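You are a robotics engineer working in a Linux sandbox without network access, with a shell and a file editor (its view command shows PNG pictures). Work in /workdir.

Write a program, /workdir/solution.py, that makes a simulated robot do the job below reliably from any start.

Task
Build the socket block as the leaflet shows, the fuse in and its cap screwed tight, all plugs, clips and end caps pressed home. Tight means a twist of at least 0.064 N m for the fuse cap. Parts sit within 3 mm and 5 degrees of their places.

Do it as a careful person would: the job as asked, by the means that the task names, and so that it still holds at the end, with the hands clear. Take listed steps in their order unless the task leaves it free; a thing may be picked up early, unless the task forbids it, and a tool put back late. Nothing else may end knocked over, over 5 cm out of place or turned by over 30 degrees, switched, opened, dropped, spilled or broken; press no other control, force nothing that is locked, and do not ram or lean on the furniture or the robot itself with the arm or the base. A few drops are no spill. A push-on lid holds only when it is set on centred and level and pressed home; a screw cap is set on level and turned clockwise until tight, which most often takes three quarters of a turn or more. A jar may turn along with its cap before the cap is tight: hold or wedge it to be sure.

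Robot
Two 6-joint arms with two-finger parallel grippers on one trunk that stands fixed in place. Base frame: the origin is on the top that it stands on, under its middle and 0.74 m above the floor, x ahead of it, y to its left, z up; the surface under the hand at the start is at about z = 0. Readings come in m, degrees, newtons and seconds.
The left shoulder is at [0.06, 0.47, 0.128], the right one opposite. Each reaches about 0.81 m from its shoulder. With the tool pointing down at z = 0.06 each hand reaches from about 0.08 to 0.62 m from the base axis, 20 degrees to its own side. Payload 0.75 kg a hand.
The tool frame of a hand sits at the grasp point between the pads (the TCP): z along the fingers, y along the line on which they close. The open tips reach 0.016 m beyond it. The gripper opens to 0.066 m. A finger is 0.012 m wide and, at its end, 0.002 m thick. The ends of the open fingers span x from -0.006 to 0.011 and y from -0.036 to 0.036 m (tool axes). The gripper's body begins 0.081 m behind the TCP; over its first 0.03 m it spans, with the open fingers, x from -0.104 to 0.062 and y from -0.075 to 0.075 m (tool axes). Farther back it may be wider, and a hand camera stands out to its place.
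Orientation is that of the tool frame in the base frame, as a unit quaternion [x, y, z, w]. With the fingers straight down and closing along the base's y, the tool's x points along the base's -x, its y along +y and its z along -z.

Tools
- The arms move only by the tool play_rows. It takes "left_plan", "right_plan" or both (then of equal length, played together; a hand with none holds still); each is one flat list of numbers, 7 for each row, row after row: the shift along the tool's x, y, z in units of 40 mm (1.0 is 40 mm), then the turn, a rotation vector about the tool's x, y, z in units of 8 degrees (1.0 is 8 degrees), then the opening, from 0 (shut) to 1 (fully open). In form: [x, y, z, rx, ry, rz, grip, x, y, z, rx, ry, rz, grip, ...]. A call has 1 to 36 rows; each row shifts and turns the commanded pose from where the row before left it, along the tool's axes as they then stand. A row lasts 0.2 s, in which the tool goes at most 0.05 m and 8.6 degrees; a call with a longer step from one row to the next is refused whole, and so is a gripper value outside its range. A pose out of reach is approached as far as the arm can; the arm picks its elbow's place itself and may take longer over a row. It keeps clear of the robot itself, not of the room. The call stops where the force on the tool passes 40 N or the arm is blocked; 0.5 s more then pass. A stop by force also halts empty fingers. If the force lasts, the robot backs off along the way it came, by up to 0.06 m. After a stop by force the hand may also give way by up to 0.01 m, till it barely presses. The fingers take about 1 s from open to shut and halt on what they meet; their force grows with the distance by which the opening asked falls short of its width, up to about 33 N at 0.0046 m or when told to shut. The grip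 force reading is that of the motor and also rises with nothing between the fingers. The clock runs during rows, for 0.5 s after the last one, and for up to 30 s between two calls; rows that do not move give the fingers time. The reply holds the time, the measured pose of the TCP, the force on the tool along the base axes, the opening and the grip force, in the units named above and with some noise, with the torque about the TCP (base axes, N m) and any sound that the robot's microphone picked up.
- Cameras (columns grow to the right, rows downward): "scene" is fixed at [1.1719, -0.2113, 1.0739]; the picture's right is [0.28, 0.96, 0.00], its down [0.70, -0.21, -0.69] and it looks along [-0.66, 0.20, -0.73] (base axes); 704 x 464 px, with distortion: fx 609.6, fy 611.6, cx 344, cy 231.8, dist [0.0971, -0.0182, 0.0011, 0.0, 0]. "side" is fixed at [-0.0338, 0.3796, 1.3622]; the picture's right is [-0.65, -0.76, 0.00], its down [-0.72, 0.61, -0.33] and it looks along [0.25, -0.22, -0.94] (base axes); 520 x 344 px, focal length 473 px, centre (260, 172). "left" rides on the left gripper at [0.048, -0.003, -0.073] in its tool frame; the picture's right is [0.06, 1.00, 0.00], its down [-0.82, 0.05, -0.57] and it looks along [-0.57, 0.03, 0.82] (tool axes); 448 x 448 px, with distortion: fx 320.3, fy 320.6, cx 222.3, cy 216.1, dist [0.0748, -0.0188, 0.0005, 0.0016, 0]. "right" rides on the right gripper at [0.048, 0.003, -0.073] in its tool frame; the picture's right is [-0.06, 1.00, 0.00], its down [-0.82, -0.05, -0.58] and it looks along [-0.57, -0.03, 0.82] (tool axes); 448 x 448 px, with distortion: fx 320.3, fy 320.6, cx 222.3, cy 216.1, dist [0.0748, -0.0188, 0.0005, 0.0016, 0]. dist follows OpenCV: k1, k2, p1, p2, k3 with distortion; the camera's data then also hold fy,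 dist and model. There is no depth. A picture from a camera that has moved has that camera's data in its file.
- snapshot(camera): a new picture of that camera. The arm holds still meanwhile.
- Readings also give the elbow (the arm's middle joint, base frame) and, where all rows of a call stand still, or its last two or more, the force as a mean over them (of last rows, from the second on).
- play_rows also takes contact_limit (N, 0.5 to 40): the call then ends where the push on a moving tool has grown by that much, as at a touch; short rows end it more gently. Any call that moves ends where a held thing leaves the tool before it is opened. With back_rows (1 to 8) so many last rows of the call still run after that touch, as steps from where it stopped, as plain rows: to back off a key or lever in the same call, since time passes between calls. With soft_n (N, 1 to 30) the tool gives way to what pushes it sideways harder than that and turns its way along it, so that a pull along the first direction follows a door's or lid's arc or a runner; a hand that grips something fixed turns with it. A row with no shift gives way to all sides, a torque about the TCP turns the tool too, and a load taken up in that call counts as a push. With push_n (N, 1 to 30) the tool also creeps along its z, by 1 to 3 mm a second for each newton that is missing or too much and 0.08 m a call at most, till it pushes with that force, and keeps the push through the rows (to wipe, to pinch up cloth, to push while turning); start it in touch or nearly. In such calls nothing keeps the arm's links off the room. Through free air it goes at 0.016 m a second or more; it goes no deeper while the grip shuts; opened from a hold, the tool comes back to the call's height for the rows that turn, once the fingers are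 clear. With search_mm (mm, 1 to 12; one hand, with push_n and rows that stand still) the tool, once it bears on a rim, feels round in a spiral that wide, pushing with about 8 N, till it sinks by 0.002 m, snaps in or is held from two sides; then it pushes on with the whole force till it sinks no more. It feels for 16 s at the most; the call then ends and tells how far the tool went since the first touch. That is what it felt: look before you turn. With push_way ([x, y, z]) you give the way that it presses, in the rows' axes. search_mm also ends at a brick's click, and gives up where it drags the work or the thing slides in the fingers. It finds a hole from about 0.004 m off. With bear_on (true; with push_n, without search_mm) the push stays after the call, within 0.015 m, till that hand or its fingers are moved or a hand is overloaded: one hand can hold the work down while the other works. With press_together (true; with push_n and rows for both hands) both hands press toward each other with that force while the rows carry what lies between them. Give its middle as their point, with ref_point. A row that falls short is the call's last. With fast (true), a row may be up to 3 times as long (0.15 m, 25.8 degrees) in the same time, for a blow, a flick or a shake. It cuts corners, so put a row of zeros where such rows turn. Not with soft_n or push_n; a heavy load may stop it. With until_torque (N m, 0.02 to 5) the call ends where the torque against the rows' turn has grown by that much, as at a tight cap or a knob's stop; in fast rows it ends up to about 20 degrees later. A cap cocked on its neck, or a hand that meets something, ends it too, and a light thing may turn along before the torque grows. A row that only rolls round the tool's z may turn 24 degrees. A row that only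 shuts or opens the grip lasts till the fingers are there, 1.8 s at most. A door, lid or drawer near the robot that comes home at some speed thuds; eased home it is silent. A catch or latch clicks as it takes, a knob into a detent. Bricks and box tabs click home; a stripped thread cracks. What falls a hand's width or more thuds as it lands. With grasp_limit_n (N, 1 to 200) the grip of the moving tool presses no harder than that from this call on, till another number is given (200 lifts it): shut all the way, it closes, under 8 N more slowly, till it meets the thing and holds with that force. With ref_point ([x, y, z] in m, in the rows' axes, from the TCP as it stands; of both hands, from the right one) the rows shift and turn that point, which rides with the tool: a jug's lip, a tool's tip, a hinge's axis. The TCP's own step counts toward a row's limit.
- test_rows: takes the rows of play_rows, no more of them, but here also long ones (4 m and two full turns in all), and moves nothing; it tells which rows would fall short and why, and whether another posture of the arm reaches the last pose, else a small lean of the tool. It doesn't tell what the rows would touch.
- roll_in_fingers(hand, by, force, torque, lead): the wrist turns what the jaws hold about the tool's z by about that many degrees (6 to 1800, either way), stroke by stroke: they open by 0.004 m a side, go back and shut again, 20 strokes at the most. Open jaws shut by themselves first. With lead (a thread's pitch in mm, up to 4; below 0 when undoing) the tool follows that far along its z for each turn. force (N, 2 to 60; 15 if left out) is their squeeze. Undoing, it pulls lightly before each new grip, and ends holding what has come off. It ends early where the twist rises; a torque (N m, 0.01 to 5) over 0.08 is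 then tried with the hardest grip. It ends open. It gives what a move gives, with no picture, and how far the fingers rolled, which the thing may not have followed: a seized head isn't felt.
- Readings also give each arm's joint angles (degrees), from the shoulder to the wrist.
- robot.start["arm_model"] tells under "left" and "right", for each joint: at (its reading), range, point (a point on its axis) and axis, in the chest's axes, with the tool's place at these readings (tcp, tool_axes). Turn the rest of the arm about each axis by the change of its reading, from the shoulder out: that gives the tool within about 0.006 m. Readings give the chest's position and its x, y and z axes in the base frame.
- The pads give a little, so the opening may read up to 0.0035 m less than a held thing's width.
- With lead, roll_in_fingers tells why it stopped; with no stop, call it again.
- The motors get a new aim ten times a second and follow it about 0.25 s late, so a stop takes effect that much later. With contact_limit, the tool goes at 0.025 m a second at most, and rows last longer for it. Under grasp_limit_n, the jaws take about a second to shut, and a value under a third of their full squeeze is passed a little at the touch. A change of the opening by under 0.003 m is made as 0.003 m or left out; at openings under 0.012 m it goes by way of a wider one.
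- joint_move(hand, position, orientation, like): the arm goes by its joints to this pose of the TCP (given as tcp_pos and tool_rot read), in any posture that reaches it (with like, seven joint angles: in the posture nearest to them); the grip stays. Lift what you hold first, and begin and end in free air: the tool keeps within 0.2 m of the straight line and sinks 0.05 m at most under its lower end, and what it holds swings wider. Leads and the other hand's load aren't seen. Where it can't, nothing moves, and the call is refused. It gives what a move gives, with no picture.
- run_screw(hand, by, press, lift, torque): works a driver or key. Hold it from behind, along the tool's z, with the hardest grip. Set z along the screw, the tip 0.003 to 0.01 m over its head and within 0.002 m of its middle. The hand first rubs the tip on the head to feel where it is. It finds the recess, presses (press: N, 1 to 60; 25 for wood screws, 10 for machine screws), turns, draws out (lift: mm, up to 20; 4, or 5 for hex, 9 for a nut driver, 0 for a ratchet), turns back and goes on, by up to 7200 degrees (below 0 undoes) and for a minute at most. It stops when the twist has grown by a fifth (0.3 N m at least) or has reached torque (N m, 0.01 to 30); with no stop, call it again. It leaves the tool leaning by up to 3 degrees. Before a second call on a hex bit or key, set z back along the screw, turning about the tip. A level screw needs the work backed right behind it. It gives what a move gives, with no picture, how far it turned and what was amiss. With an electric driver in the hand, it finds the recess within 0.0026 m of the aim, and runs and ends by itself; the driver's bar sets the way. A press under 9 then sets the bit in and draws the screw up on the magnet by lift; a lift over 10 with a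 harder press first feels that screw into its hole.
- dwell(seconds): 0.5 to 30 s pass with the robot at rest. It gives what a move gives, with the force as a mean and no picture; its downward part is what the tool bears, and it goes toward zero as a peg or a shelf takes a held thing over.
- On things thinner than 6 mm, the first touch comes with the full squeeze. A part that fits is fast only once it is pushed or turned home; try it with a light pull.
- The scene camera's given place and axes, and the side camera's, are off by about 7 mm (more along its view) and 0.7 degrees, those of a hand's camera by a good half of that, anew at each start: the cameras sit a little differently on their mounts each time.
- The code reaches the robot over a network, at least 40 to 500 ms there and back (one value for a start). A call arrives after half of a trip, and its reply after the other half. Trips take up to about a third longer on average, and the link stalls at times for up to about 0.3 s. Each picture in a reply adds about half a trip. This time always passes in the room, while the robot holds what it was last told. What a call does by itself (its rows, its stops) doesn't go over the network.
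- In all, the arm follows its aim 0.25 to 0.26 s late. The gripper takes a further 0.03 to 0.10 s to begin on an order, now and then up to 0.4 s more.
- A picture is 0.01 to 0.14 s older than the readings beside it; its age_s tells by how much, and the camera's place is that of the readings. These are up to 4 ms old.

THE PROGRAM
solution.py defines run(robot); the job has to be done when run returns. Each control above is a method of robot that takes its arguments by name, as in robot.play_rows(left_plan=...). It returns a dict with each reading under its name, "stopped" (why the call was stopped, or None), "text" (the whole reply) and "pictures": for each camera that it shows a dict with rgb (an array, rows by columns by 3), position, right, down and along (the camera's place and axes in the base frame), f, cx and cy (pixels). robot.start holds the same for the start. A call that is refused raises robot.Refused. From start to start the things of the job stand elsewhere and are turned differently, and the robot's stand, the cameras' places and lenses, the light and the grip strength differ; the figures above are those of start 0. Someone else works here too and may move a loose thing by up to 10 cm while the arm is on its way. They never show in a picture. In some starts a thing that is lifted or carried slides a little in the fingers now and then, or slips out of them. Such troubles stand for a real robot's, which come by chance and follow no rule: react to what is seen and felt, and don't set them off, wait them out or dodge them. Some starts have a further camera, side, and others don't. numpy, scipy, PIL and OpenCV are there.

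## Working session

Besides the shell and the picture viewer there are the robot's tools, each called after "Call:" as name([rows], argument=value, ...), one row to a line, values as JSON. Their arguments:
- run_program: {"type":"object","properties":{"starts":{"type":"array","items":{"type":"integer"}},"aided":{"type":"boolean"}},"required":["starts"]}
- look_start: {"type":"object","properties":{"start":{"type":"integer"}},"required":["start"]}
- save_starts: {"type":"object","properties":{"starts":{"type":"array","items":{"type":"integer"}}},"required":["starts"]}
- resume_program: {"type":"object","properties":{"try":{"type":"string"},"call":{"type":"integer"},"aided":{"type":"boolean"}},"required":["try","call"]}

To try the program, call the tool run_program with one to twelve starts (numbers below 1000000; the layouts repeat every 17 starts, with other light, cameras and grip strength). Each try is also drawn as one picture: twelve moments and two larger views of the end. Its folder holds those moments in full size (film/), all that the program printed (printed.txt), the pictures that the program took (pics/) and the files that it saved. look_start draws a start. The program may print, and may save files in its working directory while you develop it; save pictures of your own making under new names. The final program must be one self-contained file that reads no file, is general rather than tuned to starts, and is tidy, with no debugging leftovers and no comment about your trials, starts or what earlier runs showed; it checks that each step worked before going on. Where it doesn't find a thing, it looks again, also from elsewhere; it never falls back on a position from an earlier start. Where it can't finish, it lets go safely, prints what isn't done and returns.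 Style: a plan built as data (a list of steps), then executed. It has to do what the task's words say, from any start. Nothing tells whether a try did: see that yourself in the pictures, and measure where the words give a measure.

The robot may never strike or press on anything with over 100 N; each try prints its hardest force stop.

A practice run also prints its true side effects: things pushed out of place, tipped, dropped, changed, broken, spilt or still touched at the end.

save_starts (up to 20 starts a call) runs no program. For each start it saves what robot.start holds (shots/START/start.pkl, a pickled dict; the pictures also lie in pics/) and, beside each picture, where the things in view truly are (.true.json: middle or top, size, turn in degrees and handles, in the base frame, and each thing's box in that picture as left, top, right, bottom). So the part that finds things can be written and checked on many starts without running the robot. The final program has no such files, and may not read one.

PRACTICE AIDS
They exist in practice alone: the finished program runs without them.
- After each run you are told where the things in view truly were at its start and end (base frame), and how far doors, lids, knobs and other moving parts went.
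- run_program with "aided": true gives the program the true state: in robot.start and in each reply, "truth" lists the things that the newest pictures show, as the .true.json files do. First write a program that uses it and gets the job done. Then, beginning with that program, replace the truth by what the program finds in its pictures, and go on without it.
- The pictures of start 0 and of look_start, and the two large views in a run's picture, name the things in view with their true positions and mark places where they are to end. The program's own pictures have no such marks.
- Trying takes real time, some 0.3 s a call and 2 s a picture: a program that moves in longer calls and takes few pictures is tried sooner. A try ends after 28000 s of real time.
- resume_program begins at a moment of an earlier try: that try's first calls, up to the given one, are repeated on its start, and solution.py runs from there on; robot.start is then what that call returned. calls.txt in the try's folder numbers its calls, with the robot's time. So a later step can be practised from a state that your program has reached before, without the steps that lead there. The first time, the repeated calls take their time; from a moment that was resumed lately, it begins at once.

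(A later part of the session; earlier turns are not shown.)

```bash
cd /workdir; sed -n 1,760p tmp/final_solution.py
```

```text
"""Builds the socket block of the leaflet with two soft arms and their hand cameras.

Lengths are in millimetres and angles in degrees unless a name says otherwise. Poses are 4x4 matrices.
The world frame is tied to the wooden board: its origin lies on the table under the middle of the rail, its y
runs along the rail to the left.
"""
import collections
import contextlib
import copy
import functools
import itertools
import re

import cv2
import numpy as np
from scipy.spatial import ConvexHull
from scipy.spatial.transform import Rotation

HANDS = ("left", "right")
EX, EY, EZ = np.eye(3)


# ---------------------------------------------------------------- poses

def rot(axis, degrees):
    return rotv(unit(np.asarray(axis, float)) * degrees)


def rotv(vector):
    """Rotation matrix of a rotation vector in degrees."""
    return cv2.Rodrigues(np.radians(np.asarray(vector, float)))[0]


def logv(R):
    return np.degrees(Rotation.from_matrix(R[:3, :3]).as_rotvec())


def unit(v):
    return v / (np.linalg.norm(v, axis=-1, keepdims=True) + 1e-12)


def norm(v):
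    return float(np.linalg.norm(v))


def pose(R=None, p=(0, 0, 0)):
    T = np.eye(4)
    if R is not None:
        T[:3, :3] = R[:3, :3]
    T[:3, 3] = p
    return T


def shift(x=0.0, y=0.0, z=0.0):
    return pose(None, (x, y, z))


def turn(axis, degrees):
    return pose(rot(axis, degrees))


def inv(T):
    return np.linalg.inv(T)


def apply(T, points):
    """The points carried by a pose, or by each of a stack of poses."""
    offset = T[:3, 3] if T.ndim == 2 else T[..., None, :3, 3]
    return np.asarray(points, float) @ np.swapaxes(T[..., :3, :3], -1, -2) + offset


def moved(T, step):
    """T shifted by step[:3] and turned about its own origin by step[3:], both in the outer frame's axes."""
    R = rotv(step[3:]) @ T[:3, :3] if len(step) > 3 else T
    return pose(R, T[:3, 3] + step[:3])


def gap(A, B):
    """The step that moves B onto A."""
    return np.r_[A[:3, 3] - B[:3, 3], logv(A[:3, :3] @ B[:3, :3].T)]


def axes(z, y):
    """The rotation with this z axis whose y axis is nearest to y."""
    z = unit(np.asarray(z, float))
    x = unit(np.cross(y, z))
    return np.c_[x, np.cross(z, x), z]


def wrap(degrees, period=360.0):
    return (degrees + period / 2) % period - period / 2


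def heading(v):
    return float(np.degrees(np.arctan2(v[1], v[0])))


def angle_between(a, b):
    return float(np.degrees(np.arccos(np.clip(unit(a) @ unit(b), -1, 1))))


DOWN = axes(-EZ, EY)


def spins(axis, degrees):
    """Rotation matrices about one coordinate axis, for an array of angles."""
    c, s = np.cos(np.radians(degrees)), np.sin(np.radians(degrees))
    i, j = (axis + 1) % 3, (axis + 2) % 3
    R = np.zeros(np.shape(degrees) + (3, 3))
    R[..., axis, axis] = 1
    R[..., i, i], R[..., i, j], R[..., j, i], R[..., j, j] = c, -s, s, c
    return R


class Chain:
    """Kinematics of one arm: waist, shoulder, elbow, forearm roll, wrist pitch and wrist roll.

    Poses are in the base frame; all methods take stacks of poses or of joint angles as well.
    """
    AXES = (2, 1, 1, 0, 1, 0)
    TOOL = np.array([[0, 0, 1], [0, 1, 0], [-1, 0, 0]], float)

    def __init__(self, model, chest):
        used = [0, 1, 3, 4, 5, 6]
        points = apply(chest, 1000 * np.array(model["point"], float)[used])
        tool = chest @ pose(np.array(model["tool_axes"], float).T, 1000 * np.array(model["tcp"], float))
        self.shoulder = points[1]
        self.links = (0, norm(points[2] - points[1]), norm(points[4] - points[2]), 0, 0, norm(tool[:3, 3] - points[4]))
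        rest = self.inverse(tool)
        signs = np.sign((self.forward(rest)[2] * (np.array(model["axis"], float)[used] @ chest[:3, :3].T)).sum(1))
        travel = (np.array(model["range"], float) - np.array(model["at"], float)[:, None])[used]
        self.limits = np.sort(rest[:, None] + signs[:, None] * travel, axis=1)

    def forward(self, q):
        """The tool's pose, and the joints' points and axes."""
        R, p = np.eye(3), np.broadcast_to(self.shoulder, q.shape[:-1] + (3,))
        points, directions = [], []
        for j, (axis, length) in enumerate(zip(self.AXES, self.links)):
            R = R @ spins(axis, q[..., j])
            points.append(p)
            directions.append(R[..., axis])
            p = p + length * R[..., 0]
        T = np.zeros(q.shape[:-1] + (4, 4))
        T[..., :3, :3], T[..., :3, 3], T[..., 3, 3] = R @ self.TOOL, p, 1
        return T, np.stack(points, -2), np.stack(directions, -2)

    def inverse(self, T):
        """Joint angles with the elbow up; NaN where the pose is out of reach."""
        upper, fore = self.links[1:3]
        w = T[..., :3, 3] - self.links[5] * T[..., :3, 2] - self.shoulder
        d = np.linalg.norm(w, axis=-1)
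        cosine = (d * d - upper * upper - fore * fore) / (2 * upper * fore)
        bend = np.arccos(np.where(np.abs(cosine) < 1, cosine, np.nan))
        lift = np.arcsin(w[..., 2] / d) + np.arctan2(fore * np.sin(bend), upper + fore * np.cos(bend))
        waist, lift, bend = np.degrees([np.arctan2(w[..., 1], w[..., 0]), lift, bend])
        R = np.swapaxes(spins(2, waist) @ spins(1, bend - lift), -1, -2) @ T[..., :3, :3] @ self.TOOL.T
        wrist = np.degrees([np.arctan2(R[..., 1, 0], -R[..., 2, 0]), np.arccos(np.clip(R[..., 0, 0], -1, 1)),
                            np.arctan2(R[..., 0, 1], R[..., 0, 2])])
        return np.stack([waist, -lift, bend, *wrist], -1)

    def allows(self, q):
        """Whether the gripper's body stays out of the room round the shoulder, which the robot does not let it into."""
        ends = apply(self.forward(q)[0], list(itertools.product((-104, 0, 62), (-75, 0, 75), (-95,)))) - self.shoulder
        return ((np.hypot(ends[..., 0], ends[..., 1]) > 92) | (ends[..., 2] > 110)).all(-1)

    def jacobian(self, q):
        """The tool's step per degree of each joint."""
        T, points, directions = self.forward(q)
        return np.r_[np.radians(np.cross(directions, T[:3, 3] - points)).T, directions.T]

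    def loads(self, q):
        """The torque of the arm's own weight on each joint, roughly, in N m."""
        T, points, directions = self.forward(q)
        masses = ((2, 0.8, (points[..., 1, :] + points[..., 2, :]) / 2), (3, 0.7, (points[..., 2, :] + points[..., 4, :]) / 2),
                  (5, 0.9, T[..., :3, 3] - 130 * T[..., :3, 2]))
        out = np.zeros(q.shape)
        for joints, mass, centre in masses:
            lever = (centre[..., None, :] - points[..., :joints, :]) / 1000
            out[..., :joints] += mass * 9.81 * (np.cross(lever, -EZ) * directions[..., :joints, :]).sum(-1)
        return out


# ---------------------------------------------------------------- shapes

def corners(lo, hi):
    return np.array(list(itertools.product(*zip(lo, hi))), float)


class Solid:
    """A convex body with eight corners, listed like those of a box."""

    def __init__(self, points, planes=None):
        self.points = np.asarray(points, float)
        self.planes = np.unique(ConvexHull(self.points).equations.round(5), axis=0) if planes is None else planes
        self.lo, self.hi = self.points.min(0), self.points.max(0)

    def at(self, T):
        return Solid(apply(T, self.points), self.planes @ inv(T))

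    def skin(self, spacing):
        """Points all over its surface."""
        cube = self.points.reshape(2, 2, 2, 3)
        counts = [2 + int(np.linalg.norm(np.diff(cube, axis=k), axis=-1).max() / spacing) for k in range(3)]
        grid = np.array(list(itertools.product(*(np.linspace(0, 1, n) for n in counts))))
        grid = grid[((grid == 0) | (grid == 1)).any(1)]
        u, v, w = (np.c_[1 - g, g] for g in grid.T)
        return np.einsum("ni,nj,nk,ijkd->nd", u, v, w, cube)


def clearance(points, solids, cap=25.0, table=True):
    """How far each point is from the table and from the solids, up to cap."""
    flat = points.reshape(-1, 3)
    order = np.argsort(flat[:, 2])
    flat = flat[order]
    x, y, z = flat.T.copy()
    best = np.minimum(z, cap) if table else np.full(len(z), float(cap))
    lo, hi = flat.min(0) - cap, flat.max(0) + cap
    for s in solids:
        if (s.lo < hi).all() and (s.hi > lo).all():
            a, b = np.searchsorted(z, (s.lo[2] - cap, s.hi[2] + cap))
            near = a + np.flatnonzero((x[a:b] > s.lo[0] - cap) & (x[a:b] < s.hi[0] + cap)
                                      & (y[a:b] > s.lo[1] - cap) & (y[a:b] < s.hi[1] + cap))
            best[near] = np.minimum(best[near], (s.planes[:, :3] @ flat[near].T + s.planes[:, 3:]).max(0))
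    out = np.empty(len(best))
    out[order] = best
    return out.reshape(points.shape[:-1])


class Shape:
    """Points along the edges of a rigid thing, and the blocks that make it opaque, in its own frame."""

    def __init__(self, spacing=2.0):
        self.spacing = spacing
        self.rows = []
        self.blocks = []
        self.solids = []

    def count(self, length):
        return max(1, int(round(length / self.spacing)))

    def edge(self, a, b, n1, n2=None, radius=0.0, weight=1.0):
        """A straight edge between faces with normals n1 and n2; with a radius, the core of a rounded edge."""
        a, b = np.asarray(a, float), np.asarray(b, float)
        n = self.count(norm(b - a))
        rest = np.r_[unit(b - a), n1, n1 if n2 is None else n2, radius, weight, norm(b - a) / n]
        for f in (np.arange(n) + 0.5) / n:
            self.rows.append(np.r_[a + f * (b - a), rest])
        return self

    def block(self, lo, hi, inset=0.3):
        self.solids.append(Solid(corners(lo, hi)))
        self.blocks.append((np.asarray(lo, float) + inset, np.asarray(hi, float) - inset))
        return self

    def box(self, lo, hi, radius=0.0, weight=1.0, foot=1.0):
        """A box; foot weighs the edges of its lowest face."""
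        self.block(lo, hi, 0.3 + 0.43 * radius)
        ends = np.array([np.add(lo, radius), np.subtract(hi, radius)], float)
        for i, j in ((1, 2), (0, 2), (0, 1)):
            for si, sj in itertools.product((0, 1), repeat=2):
                a, b = ends.copy()
                a[i] = b[i] = ends[si, i]
                a[j] = b[j] = ends[sj, j]
                w = weight * (foot if j == 2 and sj == 0 else 1.0)
                if w > 0:
                    self.edge(a, b, np.eye(3)[i] * (2 * si - 1), np.eye(3)[j] * (2 * sj - 1), radius, w)
        return self

    def rect(self, x0, x1, y0, y1, z, weight=1.0):
        corners = [(x0, y0, z), (x1, y0, z), (x1, y1, z), (x0, y1, z)]
        for a, b in zip(corners, corners[1:] + corners[:1]):
            self.edge(a, b, EZ, weight=weight)
        return self

    def circle(self, x, y, z, radius, face=EZ, rim=False, weight=1.0):
        n = max(12, self.count(2 * np.pi * radius))
        for a in np.arange(n) * 2 * np.pi / n:
            out = np.array([np.cos(a), np.sin(a), 0])
            self.rows.append(np.r_[(x, y, z) + radius * out, np.cross(EZ, out), face, out if rim else face,
                                   0, weight, 2 * np.pi * radius / n])
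        return self

    def band(self, z, radius):
        """A line round a rod."""
        return self.circle(0, 0, z, radius, np.zeros(3), True)

    def rod(self, x, y, z0, z1, radius, weight=1.0, ends=(1.0, 1.0)):
        """A cylinder along z; ends weighs its two rims."""
        self.block((x - radius, y - radius, z0), (x + radius, y + radius, z1), np.array([0.32 * radius, 0.32 * radius, 0.2]))
        for side in (-1, 1):
            self.edge((x, y, z0), (x, y, z1), np.zeros(3), radius=side * radius, weight=weight)
        for z, face, w in ((z0, -EZ, ends[0]), (z1, EZ, ends[1])):
            if w > 0:
                self.circle(x, y, z, radius, face, True, weight * w)
        return self

    def done(self):
        rows = np.array(self.rows)
        self.p, self.t, self.n1, self.n2 = (rows[:, 3 * i:3 * i + 3] for i in range(4))
        self.radius, self.weight, self.length = rows[:, 12:].T
        self.lo = np.array([b[0] for b in self.blocks]).reshape(-1, 3)
        self.hi = np.array([b[1] for b in self.blocks]).reshape(-1, 3)
        self.reach = float(np.linalg.norm(self.p, axis=1).max() + np.abs(self.radius).max())
        return self

    def facing(self, eye):
        """The edge points as seen from eye (own frame): places, weights (0 where turned away), outward normals."""
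        v = unit(eye - self.p)
        f1, f2 = (self.n1 * v).sum(1), (self.n2 * v).sum(1)
        side = unit(np.cross(self.t, v))
        mid = self.n1 + self.n2
        is_rod = ~mid.any(1)
        side *= np.where(is_rod, np.sign(self.radius), np.sign((side * mid).sum(1)))[:, None]
        outline = is_rod | (f1 * f2 < 0)
        out = np.where(outline[:, None], side, mid * 0.7071)
        weight = self.weight * (is_rod | (np.maximum(f1, f2) > 0.06))
        weight = weight * np.where((self.radius != 0) & ~outline, 0.15, 1.0)
        return self.p + np.abs(self.radius)[:, None] * out, weight, side * outline[:, None]

    def entry(self, points, eye):
        """For rays from the eye to points (own frame): the share of the way at which each meets a block."""
        d = points - eye
        d = 1 / np.where(np.abs(d) < 1e-9, 1e-9, d)[:, None, :]
        t0, t1 = (self.lo - eye) * d, (self.hi - eye) * d
        near, far = np.minimum(t0, t1).max(2), np.maximum(t0, t1).min(2)
        return np.where((near < far) & (far > 0), near, np.inf).min(1, initial=np.inf)


def hidden(points, eye, bodies):
    """Which points are behind one of the bodies, given as (shape, pose)."""
    out = np.zeros(len(points), bool)
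    rays = unit(points - eye)
    for shape, T in bodies:
        to_body = T[:3, 3] - eye
        near = ~out & (to_body @ to_body - (rays @ to_body) ** 2 < shape.reach ** 2)
        if near.any() and shape.solids:
            back = inv(T)
            out[near] = shape.entry(apply(back, points[near]), apply(back, eye)) < 1
    return out


# ---------------------------------------------------------------- the kit

BOARD_TOP, FLOOR, LIPS = 10.0, 18.0, 31.5
FUSE_STORED, FUSE_SEATED = shift(60, -375, 28), shift(10.2, 0, 20)


def make_board():
    board = Shape(2.5).box((-109.7, -419.5, 0), (209.4, 419.5, BOARD_TOP), weight=0.6, foot=0)
    board.box((-31.9, -234.9, BOARD_TOP), (31.9, -170.2, FLOOR), foot=0)
    board.box((-31.9, 170, BOARD_TOP), (31.9, 181.9, 16.1), foot=0)
    for x, y in itertools.product((-40.1, 60.9), (-142.9, 107.1)):
        board.box((x, y, BOARD_TOP), (x + 10, y + 35.8, 16.1), foot=0)
    holders = (((-65, -5), -375, 13.9, 13.9, 20.2, 4.3, 4.3), ((60,), -375, 11.9, 11.9, 26.2, 3.9, 3.9),
               ((-75, -20, 35, 90), -300, 16.9, 12.9, 26.2, 6.9, 4.6), ((-55, 40), 265, 25.9, 14, 20.2, 15.8, 4.8),
               ((-60, 25, 110), 355, 23, 23, 33.2, 9.5, 9.5))
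    for xs, y, half_x, half_y, top, hole_x, hole_y in holders:
        for x in xs:
            board.box((x - half_x, y - half_y, BOARD_TOP), (x + half_x, y + half_y, top), foot=0)
            board.rect(x - hole_x, x + hole_x, y - hole_y, y + hole_y, top)
< truncated lines 361-463 >
...site them."""
    return np.array([points, points @ HALF_TURN])


def module(colour, dress):
    shape = Shape().box((-24.7, -20.8, -10), (24.7, 20.8, 20), foot=0).box((-24.5, -24.8, -20), (24.5, 24.8, -10), foot=0.5)
    label = np.array([(x, y, 20) for x in range(-14, 15, 2) for y in (-17.5, -16)], float)
    return Kind(colour, (24.7, 20.8, 20), dress(shape), stands=True, mark=lopsided(label * (1, -1, 1) if colour == "white" else label))


def outlet_top(shape):
    return shape.rect(-7.9, -0.4, -7.6, -5, 20).rect(-7.9, -0.4, 5, 7.6, 20).circle(7.85, 0, 20, 2.9)


def switch_top(shape):
    return shape.box((-20.8, -10.9, 20), (-8.1, 10.9, 23.6)).rod(10.2, 0, 20, 25.2, 6.6).circle(10.2, 0, 25.2, 3.35)


def charger_top(shape):
    return shape.rect(-14.8, -9.2, -6.8, 6.8, 20).rect(9.2, 14.8, -6.8, 6.8, 20)


def data_top(shape):
    return shape.rect(-16.3, -7.7, -6.5, 6.5, 20).rect(9.6, 14.2, -8, 8, 20)


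def body(half, radius, spacing=2.0):
    return Shape(spacing).box(np.negative(half), half, radius)


def plug(colour, half, radius, dial=0.0, mark=None):
    shape, foot = body(half, radius), -half[2]
    for x in (-6.35, 6.35):
        shape.box((x - 0.75, 0.8, foot - 15.8), (x + 0.75, 6.9, foot), weight=0.5)
    shape.rod(0, -7.6, foot - 19.5, foot, 2.2, 0.7, (1, 0))
    if dial:
        shape.rod(0, 0, half[2], half[2] + 3.7, dial)
    return Kind(colour, half, shape, tip=19.5, mark=mark)


def tongued(colour, half, radius, tongue, nose=0.0):
    """A body with a box under it that goes into a slot; the box's tapered nose does not show in pictures."""
    x, y, length = tongue
    shape = body(half, radius).box((-x, -y, -half[2] - length), (x, y, -half[2]))
    return Kind(colour, half, shape, [HALF_TURN], length + nose, jaws=(0, 1, 2))


def clip():
    shape = body((8.7, 10.8, 9.7), 0.6, 1.5).rod(0, 0, -17.2, -9.7, 2.9, 1, (1, 0))
    for x in (-8.7, 8.7):
        hole = [(x, -7.4, -6.1), (x, 7.4, -6.1), (x, 7.4, 6.1), (x, -7.4, 6.1)]
        for a, b in zip(hole, hole[1:] + hole[:1]):
            shape.edge(a, b, np.sign(x) * EX)
    return Kind("orange", (8.8, 10.85, 9.7), shape, [HALF_TURN], 7.5, jaws=(0, 1, 2))


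def fuse_cap():
    shape = Shape(1.5).rod(0, 0, -9.2, 9.2, 10.45).circle(0, 0, -9.2, 7.4, -EZ)
    mouth = np.array([[rot(EZ, a) @ (radius, 0, -9.2) for a in range(0, 360, 45)] for radius in (9, 3)])
    return Kind("black", (10.45, 10.45, 9.2), shape, tip=10.0, is_round=True, mark=mouth)


KINDS = {
    "switch module": module("black", switch_top),
    "white outlet": module("white", outlet_top),
    "grey outlet": module("grey", outlet_top),
    "red outlet": module("red", outlet_top),
    "charger module": module("blue", charger_top),
    "data module": module("green", data_top),
    "end cap": tongued("black", (9, 28.8, 15.9), 2.6, (3.5, 14.9, 6.9)),
    "outlet tester": plug("yellow", (17.9, 16.1, 21), 3.4, mark=lopsided(np.array([(10, -1.5, 21), (10, 1.5, 21)]))),
    "plug timer": plug("cream", (21.1, 19.8, 17.1), 4.7, 13.7),
    "phone charger": plug("black", (15.9, 14.8, 18.8), 2.9),
    "white stick": tongued("white", (12.7, 5.2, 22.7), 1, (7, 1.8, 9), 0.3),
    "purple stick": tongued("purple", (8.95, 4.55, 20), 2, (6, 2, 8.6), 0.6),
    "pink stick": tongued("pink", (11.8, 4.8, 16.8), 1, (6, 2.1, 8.6), 0.6),
    "teal stick": tongued("teal", (10.8, 7.75, 18.6), 1, (5.9, 3.9, 11.3), 1.4),
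    "clip": clip(),
    "fuse cap": fuse_cap(),
    "fuse": Kind("metal", (3, 3, 16), Shape(1.5).rod(0, 0, -16, 16, 3).band(-9.8, 3).band(9.8, 3), [rot(EX, 180)], 21.2, is_round=True),
}


# ---------------------------------------------------------------- pictures and fitting

class View:
    """One picture, its lens, and the best estimate of its camera's pose."""

    def __init__(self, picture):
        self.image = cv2.GaussianBlur(np.asarray(picture["rgb"]).astype(np.float32), (0, 0), 0.6)
        self.height, self.width = self.image.shape[:2]
        self.f = np.array([picture["f"], picture.get("fy", picture["f"])], float)
        self.centre = np.array([picture["cx"], picture["cy"]], float)
        self.dist = np.array(picture.get("dist", np.zeros(5)), float)
        u, _, vt = np.linalg.svd(np.c_[picture["right"], picture["down"], picture["along"]])
        self.read = pose(u @ vt, 1000 * np.array(picture["position"], float))
        self.pose = self.read
        self.free = np.zeros((self.height, self.width), np.uint8)
        self.free[3:-3, 3:-3] = 1
        self.spots, self.blockers = None, []

    def project(self, points, camera=None):
        """Pixels and depths of points."""
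        camera = self.pose if camera is None else camera
        local = (points - camera[:3, 3]) @ camera[:3, :3]
        depth = np.maximum(local[..., 2], 1.0)
        x, y = local[..., 0] / depth, local[..., 1] / depth
        k1, k2, p1, p2 = self.dist[:4]
        r2 = np.minimum(x * x + y * y, 1.5)
        k = 1 + r2 * (k1 + k2 * r2)
        xy = np.clip(x * y, -1, 1)
        u = x * k + 2 * p1 * xy + p2 * (r2 + 2 * np.minimum(x * x, 1.5))
        v = y * k + 2 * p2 * xy + p1 * (r2 + 2 * np.minimum(y * y, 1.5))
        return np.stack([u, v], -1) * self.f + self.centre, depth

    def rays(self, pixels):
        K = np.array([[self.f[0], 0, self.centre[0]], [0, self.f[1], self.centre[1]], [0, 0, 1]])
        flat = cv2.undistortPoints(np.asarray(pixels, float).reshape(-1, 1, 2), K, self.dist)[:, 0]
        return np.c_[flat, np.ones(len(flat))] @ self.pose[:3, :3].T

    def at_height(self, pixels, z):
        d = self.rays(pixels)
        return self.pose[:3, 3] + d * ((z - self.pose[2, 3]) / np.minimum(d[:, 2], -1e-3))[:, None]

    def shows(self, pixels):
        """Which pixels lie in the picture and clear of the fingers."""
        u = np.clip(np.round(pixels[..., 0]), 0, self.width - 1).astype(int)
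        v = np.clip(np.round(pixels[..., 1]), 0, self.height - 1).astype(int)
        return self.free[v, u] > 0

    def mask_fingers(self, mount, width):
        outline = np.array([(8, 0, 16), (8, 2, 16), (13.6, 14, -12), (15, 80, -12), (-40, 80, -50), (-27.5, 7, -55), (-1.9, 0, 16)])
        for side in (-1, 1):
            points = (outline + (0, width / 2, 0)) * (1, side, 1)
            dense = np.concatenate([np.linspace(a, b, 8) for a, b in zip(points, np.roll(points, -1, 0))])
            polygon = np.round(self.project(dense, mount)[0]).astype(np.int32)
            cv2.fillPoly(self.free, [polygon], 0)
            cv2.polylines(self.free, [polygon], True, 0, 7)

    def sample(self, pixels, image=None):
        pixels = np.asarray(pixels, np.float32)
        flat = pixels.reshape(-1, 2)
        rows = -(-len(flat) // 512)
        padded = np.zeros((rows * 512, 2), np.float32)
        padded[:len(flat)] = flat
        out = cv2.remap(self.image if image is None else image, padded.reshape(rows, 512, 2), None,
                        cv2.INTER_LINEAR, borderMode=cv2.BORDER_REPLICATE)
        return out.reshape(rows * 512, -1)[:len(flat)].reshape(pixels.shape[:-1] + out.shape[2:])


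class Trace:
    """The edge points of one body that a view should show, and the picture's edges that go with them."""

    def __init__(self, view, camera, shape, T, blockers=()):
        eye = camera[:3, 3]
        local, weight, outward = shape.facing(apply(inv(T), eye))
        points = apply(T, local)
        pixels, depth = view.project(points, camera)
        keep = np.flatnonzero((weight > 0) & (depth > 20) & view.shows(pixels))
        keep = keep[~hidden(points[keep], eye, [(shape, T), *blockers, *view.blockers])]
        along = view.project(points[keep] + 0.1 * shape.t[keep] @ T[:3, :3].T, camera)[0] - pixels[keep]
        size = np.linalg.norm(along, axis=1) * 10 * shape.length[keep]
        self.view, self.index, self.local, self.pixels = view, keep, local[keep], pixels[keep]
        self.along = unit(along)
        self.normal = self.along[:, ::-1] * (1, -1)
        self.weight = weight[keep] * np.minimum(size / 5, 1.5)
        outer = view.project(points[keep] + 0.1 * outward[keep] @ T[:3, :3].T, camera)[0] - self.pixels
        self.normal[(outer * self.normal).sum(1) < 0] *= -1
        self.offset = self.strength = np.zeros(len(keep))

    def search(self, span):
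        """Finds the likeliest edge within span pixels along each point's normal."""
        if not len(self.index):
            return self
        steps = np.arange(-span - 2, span + 3, dtype=float)
        line = self.pixels[:, None, :] + steps[None, :, None] * self.normal[:, None, :]
        taps = line[:, :, None, :] + np.array([-1.6, 0, 1.6])[:, None] * self.along[:, None, None, :]
        profile = self.view.sample(taps).mean(2)
        slope = np.linalg.norm(profile[:, 2:] - profile[:, :-2], axis=2)
        contrast = slope / (profile[:, 1:-1].mean(2) + 60) * self.view.shows(line[:, 1:-1])
        mid, before, after = slope[:, 1:-1], slope[:, :-2], slope[:, 2:]
        peak = (mid >= before) & (mid > after) & (contrast[:, 1:-1] > 0.03)
        merit = np.minimum(contrast[:, 1:-1], 0.3) ** 0.6 * np.exp(-0.5 * (steps[2:-2] / (0.6 * span)) ** 2) * peak
        rows, best = np.arange(len(merit)), merit.argmax(1)
        a, b, c = before[rows, best], mid[rows, best], after[rows, best]
        self.offset = steps[2:-2][best] + np.clip(0.5 * (a - c) / np.minimum(a - 2 * b + c, -1e-6), -0.5, 0.5)
        self.strength = np.clip(contrast[rows, best + 1] / 0.12, 0, 1) * peak[rows, best]
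        return self

    def equations(self, camera, T):
        """Misses in pixels, and their change with a step of the body and with one of the camera."""
        points = apply(T, self.local)
        pixels, depth = self.view.project(points, camera)
        miss = ((pixels - self.pixels) * self.normal).sum(1) - self.offset
        flat = (pixels - self.view.centre) / self.view.f
        g = np.c_[self.normal, -(self.normal * flat).sum(1)] * (self.view.f[0] / depth)[:, None] @ camera[:3, :3].T
        by_body = np.c_[g, np.radians(np.cross(points - T[:3, 3], g))]
        by_camera = -np.c_[g, np.radians(np.cross(points - camera[:3, 3], g))]
        return miss, by_body, by_camera

    def support(self, tolerance=1.2):
        """The length of edge that the picture confirms, in points of weight one."""
        return float((self.weight * np.minimum(1, 2 * self.strength) * np.exp(-0.5 * (self.offset / tolerance) ** 2)).sum())


def spread(*sigmas):
    return np.diag(np.square(np.array(sigmas, float)))


def carried(cov, source, target):
    """The covariance of a step about the point source, as one about the point target."""
    M = np.eye(6)
    M[:3, 3:] = np.radians(np.cross(np.eye(3), target - source)).T
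    return M @ cov @ M.T


class Node:
    """A pose that a fit may change: it starts at its prior, and without a covariance it is fixed."""

    def __init__(self, T, cov=None, prior=None):
        self.T, self.cov = T, cov
        self.prior = T if prior is None else prior
        self.info = None if cov is None else np.linalg.inv(cov)
        self.support = self.expected = 0.0

    @property
    def share(self):
        return self.support / max(self.expected, 1.0)


def fit(terms, spans=(8, 5, 3, 2), blockers=()):
    """Lays the edges of bodies on those in pictures. A term is (view, camera node, shape, body node)."""
    nodes = list({id(n): n for term in terms for n in (term[1], term[3]) if n.info is not None}.values())
    slot = {id(n): slice(6 * i, 6 * i + 6) for i, n in enumerate(nodes)}
    H = np.eye(6 * len(nodes))
    for span in (*spans, None):
        traces = []
        for view, camera, shape, body in terms:
            others = [(s, b.T) for v, _, s, b in terms if v is view and s is not shape]
            traces.append(Trace(view, camera.T, shape, body.T, [*others, *blockers]).search(span or 3))
        for scale in (0.7, 0.4, 0.3) if span and nodes else ():
            H, b = np.zeros_like(H), np.zeros(len(H))
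            for node in nodes:
                s = slot[id(node)]
                H[s, s] += node.info
                b[s] += node.info @ gap(node.prior, node.T)
            for trace, (_, camera, _, body) in zip(traces, terms):
                miss, by_body, by_camera = trace.equations(camera.T, body.T)
                w = trace.weight * trace.strength / (1 + (miss / (scale * span)) ** 2) ** 2 / (0.6 + 0.1 * span * span)
                moving = [(slot[id(n)], J) for n, J in ((body, by_body), (camera, by_camera)) if id(n) in slot]
                for s, J in moving:
                    b[s] -= J.T @ (w * miss)
                    for s2, J2 in moving:
                        H[s, s2] += (J.T * w) @ J2
            step = np.linalg.solve(H, b)
            for node in nodes:
                node.T = moved(node.T, step[slot[id(node)]])
    cov = np.linalg.inv(H)
    for node in {id(n): n for term in terms for n in (term[1], term[3])}.values():
        mine = [t for t, term in zip(traces, terms) if node is term[1] or node is term[3]]
        node.support, node.expected = sum(t.support() for t in mine), sum(t.weight.sum() for t in mine)
        if id(node) in slot:
            node.cov = cov[slot[id(node)], slot[id(node)]]


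def edge_maps(view, border):
    """Edge contrast of the picture in eight directions, widened for a coarse search, with an empty border."""
    image = cv2.GaussianBlur(view.image, (0, 0), 0.8)
    gx, gy = cv2.Sobel(image, -1, 1, 0) / 4, cv2.Sobel(image, -1, 0, 1) / 4
    xx, xy, yy = (gx * gx).sum(2), (gx * gy).sum(2), (gy * gy).sum(2)
    contrast = np.minimum(np.sqrt(xx + yy) / (image.mean(2) + 60), 0.2) / 0.2
    direction = np.arctan2(2 * xy, xx - yy)
    maps = []
    for k in range(8):
        layer = contrast * np.maximum(np.cos(direction - k * np.pi / 4), 0) ** 3 * view.free
        layer = cv2.GaussianBlur(cv2.dilate(layer.astype(np.float32), np.ones((3, 3))), (0, 0), 1.2)
        maps.append(np.pad((layer - 0.7 * cv2.blur(layer, (25, 25))) * view.free, border))
    return np.array(maps)


def best_shifts(maps, traces, radius, count=1):
    """The shifts in pixels that best lay the traces on edge maps with a border of that radius, as (merit, shift)."""
    pixels, normal, weight = (np.concatenate([getattr(t, k) for t in traces]) for k in ("pixels", "normal", "weight"))
    if weight.sum() < 5:
        return []
    layer = np.round(np.arctan2(normal[:, 1], normal[:, 0]) * 8 / np.pi).astype(int) % 8
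    total = np.zeros((2 * radius + 1, 2 * radius + 1), np.float32)
    for (u, v), k, w in zip(np.round(pixels).astype(int), layer, weight):
        total += w * maps[k, v:v + 2 * radius + 1, u:u + 2 * radius + 1]
    out = []
    for _ in range(count):
        v, u = np.unravel_index(total.argmax(), total.shape)
        out.append((float(total[v, u] / weight.sum()), np.array([u - radius, v - radius], float)))
        cv2.circle(total, (int(u), int(v)), 6, -1e3, -1)
    return out


def find_camera(view, camera, cov, bodies, blockers=()):
```

```bash
cd /workdir; sed -n 358,466p tmp/final_solution.py
```

```text
        for x in xs:
            board.box((x - half_x, y - half_y, BOARD_TOP), (x + half_x, y + half_y, top), foot=0)
            board.rect(x - hole_x, x + hole_x, y - hole_y, y + hole_y, top)
    return board.done()


def make_rail():
    rail = Shape(2.5).box((-28.8, -168.9, BOARD_TOP), (28.8, 168.9, FLOOR), foot=0)
    rail.box((28.8, -150.4, BOARD_TOP), (60.1, 150.4, FLOOR + 0.2), foot=0)
    for side in (-1, 1):
        lip, wall = sorted((21.4 * side, 28.8 * side)), sorted((25.8 * side, 28.8 * side))
        rail.rect(*lip, -150.4, 150.4, LIPS).block((lip[0], -150.4, LIPS - 3), (lip[1], 150.4, LIPS))
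        rail.block((wall[0], -150.4, BOARD_TOP), (wall[1], 150.4, LIPS))
        rail.rect(-15.5, 15.5, 160 * side - 4.4, 160 * side + 4.4, FLOOR)
        rail.circle(47, 75 * side, FLOOR + 0.2, 3.9)
    return rail.done()


BOARD, RAIL = make_board(), make_rail()
TABLE = Solid(corners((-368, -658, -1), (420, 566, 0)))


@functools.lru_cache(maxsize=None)
def make_gripper(width, sweep=0.0):
    """The fingers, the body, the camera and the wrist in the tool's frame; the fingers may open by sweep a side."""
    solids = []
    for side in (-1, 1):
        for z0, z1 in ((16, -14), (-14, -81)):
            solids.append(Solid([(x0 + (x1 - x0) * f, side * (width / 2 + (y0 + (y1 - y0) * f)), z)
                                 for x0, x1 in ((-2.5, -38), (8.3, 27.5)) for y0, y1 in ((0, 0), (2.2 + sweep, 42 + sweep))
                                 for z in (z0, z1) for f in [(16 - z) / 97]]))
    return solids + [Solid(corners(*box)) for box in (((-104, -75, -135), (62, 75, -81)), ((34, -22, -90), (66, 22, -64)),
                                                      ((-50, -50, -235), (50, 50, -135)))]


class Hand:
    """A gripper as a body that hides what lies behind it."""
    reach = 260.0

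    def __init__(self, width):
        self.solids = make_gripper(round(width))

    def entry(self, points, eye):
        best = np.full(len(points), np.inf)
        for solid in self.solids:
            slope = (points - eye) @ solid.planes[:, :3].T
            t = -(solid.planes @ np.r_[eye, 1]) / np.where(np.abs(slope) < 1e-9, 1e-9, slope)
            near, far = np.where(slope < 0, t, 0).max(1), np.where(slope < 0, np.inf, t).min(1)
            best = np.where(near < far, np.minimum(best, near), best)
        return best


def make_surroundings():
    """The leaflet on its stand and the basket, in the board's frame."""
    leaflet = [(x, y, z) for xs in ((220, 366), (420, 420)) for y in (-212, 212) for x, z in zip(xs, (0, 280))]
    basket = [(x, y, z) for x in (8, 400) for ys in ((-760, -760), (-473, -468)) for y, z in zip(ys, (0, 102))]
    return [Solid(leaflet), Solid(basket)]


def make_robot_feet():
    """The arms' plates and columns and the camera pole, in the base frame."""
    solids = [Solid(corners((-45, -55, 0), (80, 55, 45))), Solid(corners((-35, -40, 0), (65, 40, 700)))]
    for y in (-470, 470):
        for radius, top in ((114, 22), (70, 175)):
            rim = [(60 + radius * np.cos(a), y + radius * np.sin(a)) for a in np.radians(np.arange(22.5, 360, 45))]
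            solids.append(Solid([(*p, z) for p in rim for z in (0, top)]))
    return solids


SURROUNDINGS, ROBOT_FEET = make_surroundings(), make_robot_feet()
CUBE_TURNS = [R for R in (np.eye(3)[list(order)] * signs for order in itertools.permutations(range(3))
                          for signs in itertools.product((1, -1), repeat=3)) if np.linalg.det(R) > 0]
HALF_TURN = rot(EZ, 180)


class Kind:
    """A sort of part. Its frame lies in the middle of its body, with z up as it stands in the finished block.

    half: half sizes of the body. same: turns that change nothing. tip: the length of what goes into its seat.
    mark: bright and dark points on its top or bottom. jaws: the axes along which it can be pinched.
    """

    def __init__(self, colour, half, shape, same=(), tip=0.0, is_round=False, stands=False, mark=None, jaws=(0, 1)):
        self.colour, self.half, self.shape, self.tip, self.is_round = colour, np.array(half, float), shape.done(), tip, is_round
        self.same, self.stands, self.mark, self.jaws = [np.eye(3), *same], stands, mark, (0,) if is_round else jaws
        self.skin = np.concatenate([solid.skin(5) for solid in self.shape.solids])
        self.hull = (Shape().rod(0, 0, -half[2], half[2], half[0]) if is_round else Shape().box(-self.half, self.half, 1.5)).done()
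        self.lookalikes = []
        for R in CUBE_TURNS:
            if np.abs(np.abs(R) @ self.half - self.half).max() < 5 and not any(self.agree(R, S) for S in self.lookalikes):
                self.lookalikes.append(R)

    def span(self, axis):
        """The middle and the width of what the fingers hold when they close along an axis."""
        tip = self.tip * (axis == 2)
        return -EZ * tip / 2, 2 * self.half[axis] + tip

    def agree(self, A, B, tolerance=40):
        """Whether two orientations are the same to this part."""
        if self.is_round:
            return any(angle_between(A[:3, :3] @ S[:, 2], B[:3, 2]) < tolerance for S in self.same)
        return any(norm(logv(A[:3, :3] @ S @ B[:3, :3].T)) < tolerance for S in self.same)


def lopsided(points):
    """The mark of a part that is brighter at these points than opposite them."""
    return np.array([points, points @ HALF_TURN])
```

```bash
cd /workdir; sed -n 760,1130p tmp/final_solution.py
```

```text
def find_camera(view, camera, cov, bodies, blockers=()):
    """The camera's pose from fixed bodies, searched widely round a guess."""
    guesses, maps = [], edge_maps(view, 60)
    for roll, lift in itertools.product((-5, -2.5, 0, 2.5, 5), (-12, 0, 12)):
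        trial = shift(z=lift) @ camera @ turn(EZ, roll)
        traces = [Trace(view, trial, s, T, [b for b in [*bodies, *blockers] if b[0] is not s]) for s, T in bodies]
        for merit, (du, dv) in best_shifts(maps, traces, 60, 2):
            guesses.append((merit, trial @ pose(rotv(np.degrees([dv, -du, 0]) / (1.15 * view.f[0])))))
    best = Node(camera, cov)
    for _, guess in sorted(guesses, key=lambda g: -g[0])[:5]:
        node = Node(guess, cov, camera)
        fit([(view, node, s, Node(T)) for s, T in bodies], (10, 7, 5, 3), blockers)
        if node.support > best.support:
            best = node
    return best


# ---------------------------------------------------------------- calibration

class Trouble(Exception):
    """A step did not go as planned."""


class Slip(Trouble):
    """A part has left the fingers, or moved between them."""


class Calibration:
    """A Kalman filter for the gap between what the arms read and where the cameras see them.

    Each arm has joint offsets, the give of its joints under load, a step of its tool and a step of its base.
    """
    SIGMAS = np.array([2.5] * 6 + [0, 0.1, 0.1, 0.3, 0.3, 0] + [1, 1, 1, 0.4, 0.4, 0.4] + [1.5, 1.5, 1.5, 0.3, 0.3, 0.3])
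    NOISE = spread(0.25, 0.25, 0.25, 0.07, 0.07, 0.07)

    def __init__(self, base):
        self.base = base
        self.state = np.zeros((2, len(self.SIGMAS)))
        self.forget()

    def forget(self):
        """Keeps the estimate as a first guess, but no longer trusts it."""
        self.cov = np.diag(np.tile(self.SIGMAS, 2) ** 2)
        self.loosen(12, 1.0, 1.0)

    def loosen(self, slide, twist, height=0.0):
        """Allows for a move of the board."""
        n = len(self.SIGMAS)
        common = np.zeros((2 * n, 6))
        common[n - 6:n] = common[-6:] = np.eye(6)
        self.cov += common @ spread(slide, slide, height, 0, 0, twist) @ common.T

    def frames(self, x):
        return pose(rotv(x[21:]), x[18:21]) @ self.base, pose(rotv(x[15:18]), x[12:15])

    def place(self, arm, q, x=None):
        """Where the tool truly is at these joint readings."""
        x = self.state[arm.index] if x is None else x
        base, tool = self.frames(x)
        return base @ arm.chain.forward(q + x[:6] + x[6:12] * arm.chain.loads(q))[0] @ tool

    def solve(self, arm, T):
        """The joint readings at which the tool truly is at T."""
        x = self.state[arm.index]
        base, tool = self.frames(x)
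        q = arm.chain.inverse(inv(base) @ T @ inv(tool)) - x[:6]
        return q - x[6:12] * arm.chain.loads(q - x[6:12] * arm.chain.loads(q))

    def camera(self, arm, q):
        """The camera's expected pose as a node, and how that changes with the state."""
        x = self.state[arm.index]
        T = self.place(arm, q) @ arm.mount
        H = np.zeros((6,) + self.state.shape)
        for k, step in enumerate(0.01 * np.eye(len(x))):
            H[:, arm.index, k] = 100 * gap(self.place(arm, q, x + step) @ arm.mount, T)
        H = H.reshape(6, -1)
        return Node(T, H @ self.cov @ H.T + self.NOISE), H

    def learn(self, node, H):
        """Takes in a camera's node after it was fitted to its picture."""
        gain = self.cov @ H.T @ node.info
        self.state += (gain @ gap(node.T, node.prior)).reshape(self.state.shape)
        self.cov -= gain @ (inv(node.info) - node.cov) @ gain.T


def finger_edges(side):
    edges = Shape(1.0)
    outline = [(13.6, 14 * side, -12), (8, 2 * side, 16)], [(8, 0, 16), (-1.9, 0, 16)], [(-1.9, 0, 16), (-20.3, 5.05 * side, -35)]
    for a, b in outline:
        edges.edge(a, b, EX - EZ)
    return edges.done()


def find_mount(view, given, width):
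    """The hand camera's true place on its gripper, from the outline of the open fingers."""
    fingers = [(finger_edges(side), Node(shift(0, side * width / 2))) for side in (-1, 1)]
    cov = spread(4, 3, 5, 0.25, 0.25, 0.25)
    dark = copy.copy(view)
    lit = np.repeat(view.image.max(2)[:, :, None] > 82, 3, 2)
    dark.image = cv2.GaussianBlur(200 * lit.astype(np.float32), (0, 0), 1.0)
    tries = [Node(shift(*offset) @ given, cov, given) for offset in itertools.product((-4, 0, 4), repeat=3)]
    for node in tries:
        fit([(dark, node, *finger) for finger in fingers], (20, 14, 10, 7, 4))
    node = Node(max(tries, key=lambda n: n.support).T, cov, given)
    fit([(view, node, *finger) for finger in fingers], (4, 3, 2, 2))
    return node


def find_base(view):
    """The base frame's pose in the board's frame, from the scene camera's picture."""
    guesses, maps = [], edge_maps(view, 16)
    for x, y, yaw in itertools.product(range(250, 400, 45), range(-120, 200, 40), (-6, -3, 0, 3, 6)):
        camera = inv(shift(x, y) @ turn(EZ, yaw)) @ view.read
        traces = [Trace(view, camera, shape, np.eye(4)) for shape in (BOARD, RAIL)]
        for merit, offset in best_shifts(maps, traces, 16):
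            view.pose = camera
            middle = view.project(np.zeros((1, 3)))[0]
            guesses.append((merit, shift(*-view.at_height(middle + offset, 0)[0]) @ camera))
    tries = []
    for _, camera in sorted(guesses, key=lambda g: -g[0])[:8]:
        cov = carried(spread(20, 20, 1, 0.1, 0.1, 3), np.zeros(3), camera[:3, 3]) + spread(8, 8, 8, 0.7, 0.7, 0.7)
        tries.append(Node(camera, cov))
        fit([(view, tries[-1], shape, Node(np.eye(4))) for shape in (BOARD, RAIL)], (8, 6, 4, 3, 2))
    view.pose = max(tries, key=lambda n: n.support).T
    board = view.read @ inv(view.pose)
    x, y, _ = board[:3, 3]
    return inv(shift(x, y) @ turn(EZ, heading(board[:3, 0])))


# ---------------------------------------------------------------- one arm

OPEN = 66.0


def read_pose(reply, hand):
    return pose(Rotation.from_quat(reply[hand + "_tool_rot"]).as_matrix(), 1000 * np.array(reply[hand + "_tcp_pos"], float))


class Arm:
    """Drives one arm in joint space, against the play that friction gives each joint."""
    PLAY = np.array([0.14, 0.52, 0.44, 0.13, 0.21, 0.19])
    PLAY_PER_LOAD = np.array([0, 0.08, 0, 0, 0, 0])
    SAG_PER_LOAD = np.array([0, -0.19, -0.1, -0.6, -0.5, 0])
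    STIFFNESS = np.array([0.75, 4.6, 3.96, 0.175, 0.65, 0.18])
    WAIST = 76.2

    def __init__(self, robot, hand, calibration):
        start = robot.start
        self.robot, self.hand, self.calibration = robot, hand, calibration
        self.index, self.side = HANDS.index(hand), 1 if hand == "left" else -1
        self.chain = Chain(start["arm_model"][hand], pose(np.array(start["chest axes"], float).T,
                                                          1000 * np.array(start["chest position"], float)))
        self.limits = self.chain.limits + (6, -6)
        self.limits[0], self.limits[2, 0], self.limits[4, 0] = (2 - self.WAIST, self.WAIST - 2), 14, 14
        self.sounds, self.partner = collections.Counter(), None
        self.note(start)
        self.command, self.opening = self.reading, OPEN
        self.centre, self.slack = np.zeros(6), self.PLAY
        view = View(start["pictures"][hand])
        self.given_mount = inv(self.reading) @ view.read
        self.mount = find_mount(view, self.given_mount, self.width).T
        self.held, self.parked = None, False
        self.calls = np.inf

    def take(self, reply):
        """Takes in the reply to a move; returns why the robot stopped, or None."""
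        for arm in (self, self.partner):
            arm.hear(reply)
            arm.note(reply)
        stopped = reply["stopped"] or next((key for key in reply if "out of reach" in key), None)
        if stopped:
            self.lose_aim()
        self.check_hold("left the tool" in str(stopped))
        self.partner.check_hold()
        return stopped

    def hear(self, reply):
        self.sounds.update(re.findall("snap|pop", str(reply.get("heard"))))

    @property
    def snaps(self):
        """How many more parts have been heard to snap in than to pop out."""
        return self.sounds["snap"] - self.sounds["pop"]

    def note(self, reply):
        self.reply = reply
        self.reading = read_pose(reply, self.hand)
        self.q = self.chain.inverse(self.reading)
        self.width = 1000 * reply[self.hand + "_width"]

    @property
    def base(self):
        return self.calibration.frames(self.calibration.state[self.index])[0]

    @property
    def tool(self):
        return self.place(self.q)

    @property
    def load(self):
        """The pose of the part in the hand."""
        return self.tool @ inv(self.held.grasp)

    def place(self, q):
        return self.calibration.place(self, q)

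    def solve(self, T):
        """The joint readings for a true pose of the tool; NaN where the arm cannot take it."""
        q = self.calibration.solve(self, T)
        inside = ((q > self.limits[:, 0]) & (q < self.limits[:, 1])).all(-1) & self.chain.allows(q)
        return np.where(inside[..., None], q, np.nan)

    def offset(self, q, way):
        """How far the joints' aim must lie from q for them to get there going this way."""
        loads = self.chain.loads(q)
        return self.centre + self.SAG_PER_LOAD * loads + way * (self.slack + self.PLAY_PER_LOAD * np.abs(loads))

    def send(self, commands):
        """Plays commanded poses, one row each; returns why the robot stopped, or None."""
        rows, poses, last = [], [], self.command
        for T in commands:
            step = gap(T, last)
            count = max(1, int(np.ceil(max(norm(step[:3]) / 48, norm(step[3:]) / 8.3))))
            for goal in [moved(last, step * (k + 1) / count) for k in range(count)]:
                local = inv(last) @ goal
                rows.append([*local[:3, 3] / 40, *logv(local) / 8, self.opening / OPEN])
                poses.append(goal)
                last = goal
        for k in range(0, len(rows), 36):
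            plan = [float(v) for row in rows[k:k + 36] for v in row]
            reply = self.robot.play_rows(**{self.hand + "_plan": plan})
            self.command, self.calls = poses[k:k + 36][-1], self.calls + 1
            stopped = self.take(reply)
            if stopped:
                return stopped
        return None

    def check_hold(self, gone=False):
        """Raises if a part has left the shut fingers."""
        part = self.held
        if part is not None and self.opening == 0 and (gone or self.width < 0.55 * 2 * part.kind.half.min()):
            part.lose(self.load)
            self.held = None
            raise Slip(f"the {part.name} slipped out of the {self.hand} hand")

    def lose_aim(self):
        """Notes that the robot may have changed the aims of both arms by itself."""
        for arm in (self, self.partner):
            arm.command, arm.calls, arm.centre = arm.reading, np.inf, np.zeros(6)

    def regain_aim(self):
        """Tells the robot its aim outright, as the errors of relative rows add up over the calls; for free air only."""
        T = self.chain.forward(self.q + self.offset(self.q, 0) - self.centre)[0]
        with contextlib.suppress(self.robot.Refused):
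            reply = self.robot.joint_move(hand=self.hand, position=(T[:3, 3] / 1000).tolist(), like=self.reply[self.hand + "_joint angles"],
                                          orientation=Rotation.from_matrix(T[:3, :3]).as_quat().tolist())
            self.command, self.calls, self.centre = T, 0, np.zeros(6)
            self.take(reply)

    def follow(self, path, still=0, force=None, against_play=1):
        """Takes the joints along a path, pressing with a force in newtons if one is given.

        against_play tells which joints are helped over their friction. After a move through free air the
        joints' offsets are measured anew.
        """
        commands, anchor = [], self.q
        for q in path:
            anchor = np.clip(anchor, q - 0.12, q + 0.12)
            way = against_play * (q - anchor) / 0.12
            aim = q + self.offset(q, way) + (0 if force is None else self.lead(q, force))
            aim[0] = np.clip(aim[0], -self.WAIST, self.WAIST)
            commands.append(self.chain.forward(aim)[0])
        self.parked = False
        stopped = self.send(commands + commands[-1:] * still)
        if force is None and not stopped:
            error = np.clip(path[-1] - self.q, -1, 1)
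            self.centre = np.clip(0.95 * self.centre + 0.6 * error, -1.3, 1.3)
            self.slack = np.clip(self.slack + 0.06 * way * error, 0.5 * self.PLAY, 2 * self.PLAY)
        return stopped

    def lead(self, q, force):
        """How far the joints' aim must lie ahead of them for the tool to press with this force."""
        local = self.calibration.base[:3, :3].T @ force
        return np.degrees(self.chain.jacobian(q)[:3].T @ local) / 1000 / self.STIFFNESS

    def bear_down(self, path, force):
        """Presses hard; the shoulder, which has the most friction, is led ahead so that it gives way together with the elbow."""
        return self.follow(np.add(path, (0, 0.45, 0, 0, 0, 0)), 1, force, np.array([1, 0, 0, 1, 1, 1]))

    def grip(self, opening):
        self.opening = float(np.clip(opening, 12.5, OPEN)) if opening else 0.0
        self.send([self.command])

    def spaced(self, stops, pace=40.0, twist=8.0):
        """Joint angles along straight joint moves through the stops, at most pace apart."""
        path = []
        for a, b in zip(stops, stops[1:]):
            T = self.chain.forward(np.linspace(a, b, 7))[0]
            steps = np.array([gap(B, A) for A, B in zip(T, T[1:])])
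            count = 6 * max(np.linalg.norm(steps[:, :3], axis=1).max() / pace, np.linalg.norm(steps[:, 3:], axis=1).max() / twist)
            path += list(np.linspace(a, b, int(count) + 2)[1:])

    def line(self, T, pace=10.0):
        """Joint angles along a straight move of the tool, as far as the arm reaches."""
        start = self.tool
        step = gap(T, start)
        if norm(step[3:]) > 30:
            raise Trouble(f"the {self.hand} hand is not turned as it should be")
        count = int(max(norm(step[:3]) / pace, norm(step[3:]) / 5)) + 1
        path = self.calibration.solve(self, np.array([moved(start, step * (k + 1) / count) for k in range(count)]))
        path = path[np.cumsum(~(path[:, 2] > 8)) == 0]
        return path if len(path) else np.array([self.q])

    def settle(self, T, tolerance=0.6, tries=5, slack=(1, 1, 1)):
        """Brings the tool onto T by small corrections, unless something holds it back; slack widens the tolerance by axis."""
        before, last, centre = np.inf, None, self.centre
        for k in range(tries):
            error = gap(T, self.tool)
            if max(norm(error[:3] / slack), 0.5 * norm(error[3:])) < tolerance * (1 + 0.15 * k):
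                break
            if k > 1 and norm(error[:3]) > max(2.5, 0.8 * before) and error[:3] @ last[:3] > 0.8 * before ** 2:
                self.centre = centre
                self.relax()
                return False
            before, last = norm(error[:3]), error
            if self.follow(self.line(T, 40)):
                return False
        return True

    def ease(self, T, tolerance):
        """Takes the tool straight to T where it may meet something; returns whether the way was free."""
        return not self.follow(self.line(T, 8)) and self.settle(T, tolerance, 3)

    def relax(self):
        self.follow([self.q], force=np.zeros(3))

    def links(self, q):
        """Blocks round the upper arm and the forearm."""
        points = apply(self.base, self.chain.forward(q)[1])
        return [Solid(corners((-45, -45, -40), (45, 45, norm(b - a) + 30))).at(pose(axes(b - a, np.cross(EZ, b - a)), a))
                for a, b in (points[[1, 2]], points[[2, 4]])]

    def solids(self):
        """The gripper and the links as obstacles."""
        T = self.tool
        return [solid.at(T) for solid in make_gripper(round(self.width))] + self.links(self.q)

    def snap(self):
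        """A picture from the hand camera, with the fingers masked, and the joint readings that go with it."""
        reply = self.robot.snapshot(camera=self.hand)
        self.hear(reply)
        self.partner.hear(reply)
        view = View(reply["pictures"][self.hand])
        view.blockers = [] if self.partner.parked else [(Hand(self.partner.width), self.partner.tool)]
        view.arm, view.q, view.opening = self, self.chain.inverse(view.read @ inv(self.given_mount)), self.width
        view.mask_fingers(self.mount, self.width)
        self.q = view.q
        return view


# ---------------------------------------------------------------- finding parts

# A tint is (log red/green, log blue/green, log brightness) in a picture that is balanced on the board's wood.
# A colour runs through three tints, from shade to glare, with a spread in hue and one in brightness.
COLOURS = {
    "table": ((-0.1, -0.12, 4.8), (-0.1, -0.11, 5.1), (-0.1, -0.11, 5.25), 0.03, 0.12),
    "board": ((0.24, -0.31, 4.5), (0.23, -0.32, 4.84), (0.22, -0.32, 4.95), 0.03, 0.12),
    "pine": ((0.27, -0.49, 4.12), (0.19, -0.39, 5.08), (0.13, -0.28, 5.3), 0.03, 0.12),
    "metal": ((0.03, -0.05, 4.7), (0, 0, 5.4), (-0.06, 0.09, 5.66), 0.03, 0.12),
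    "seam": ((-0.1, -0.11, 4.9), (0.2, -0.3, 4.8), (0.02, -0.04, 5.3), 0.04, 0.25),
```

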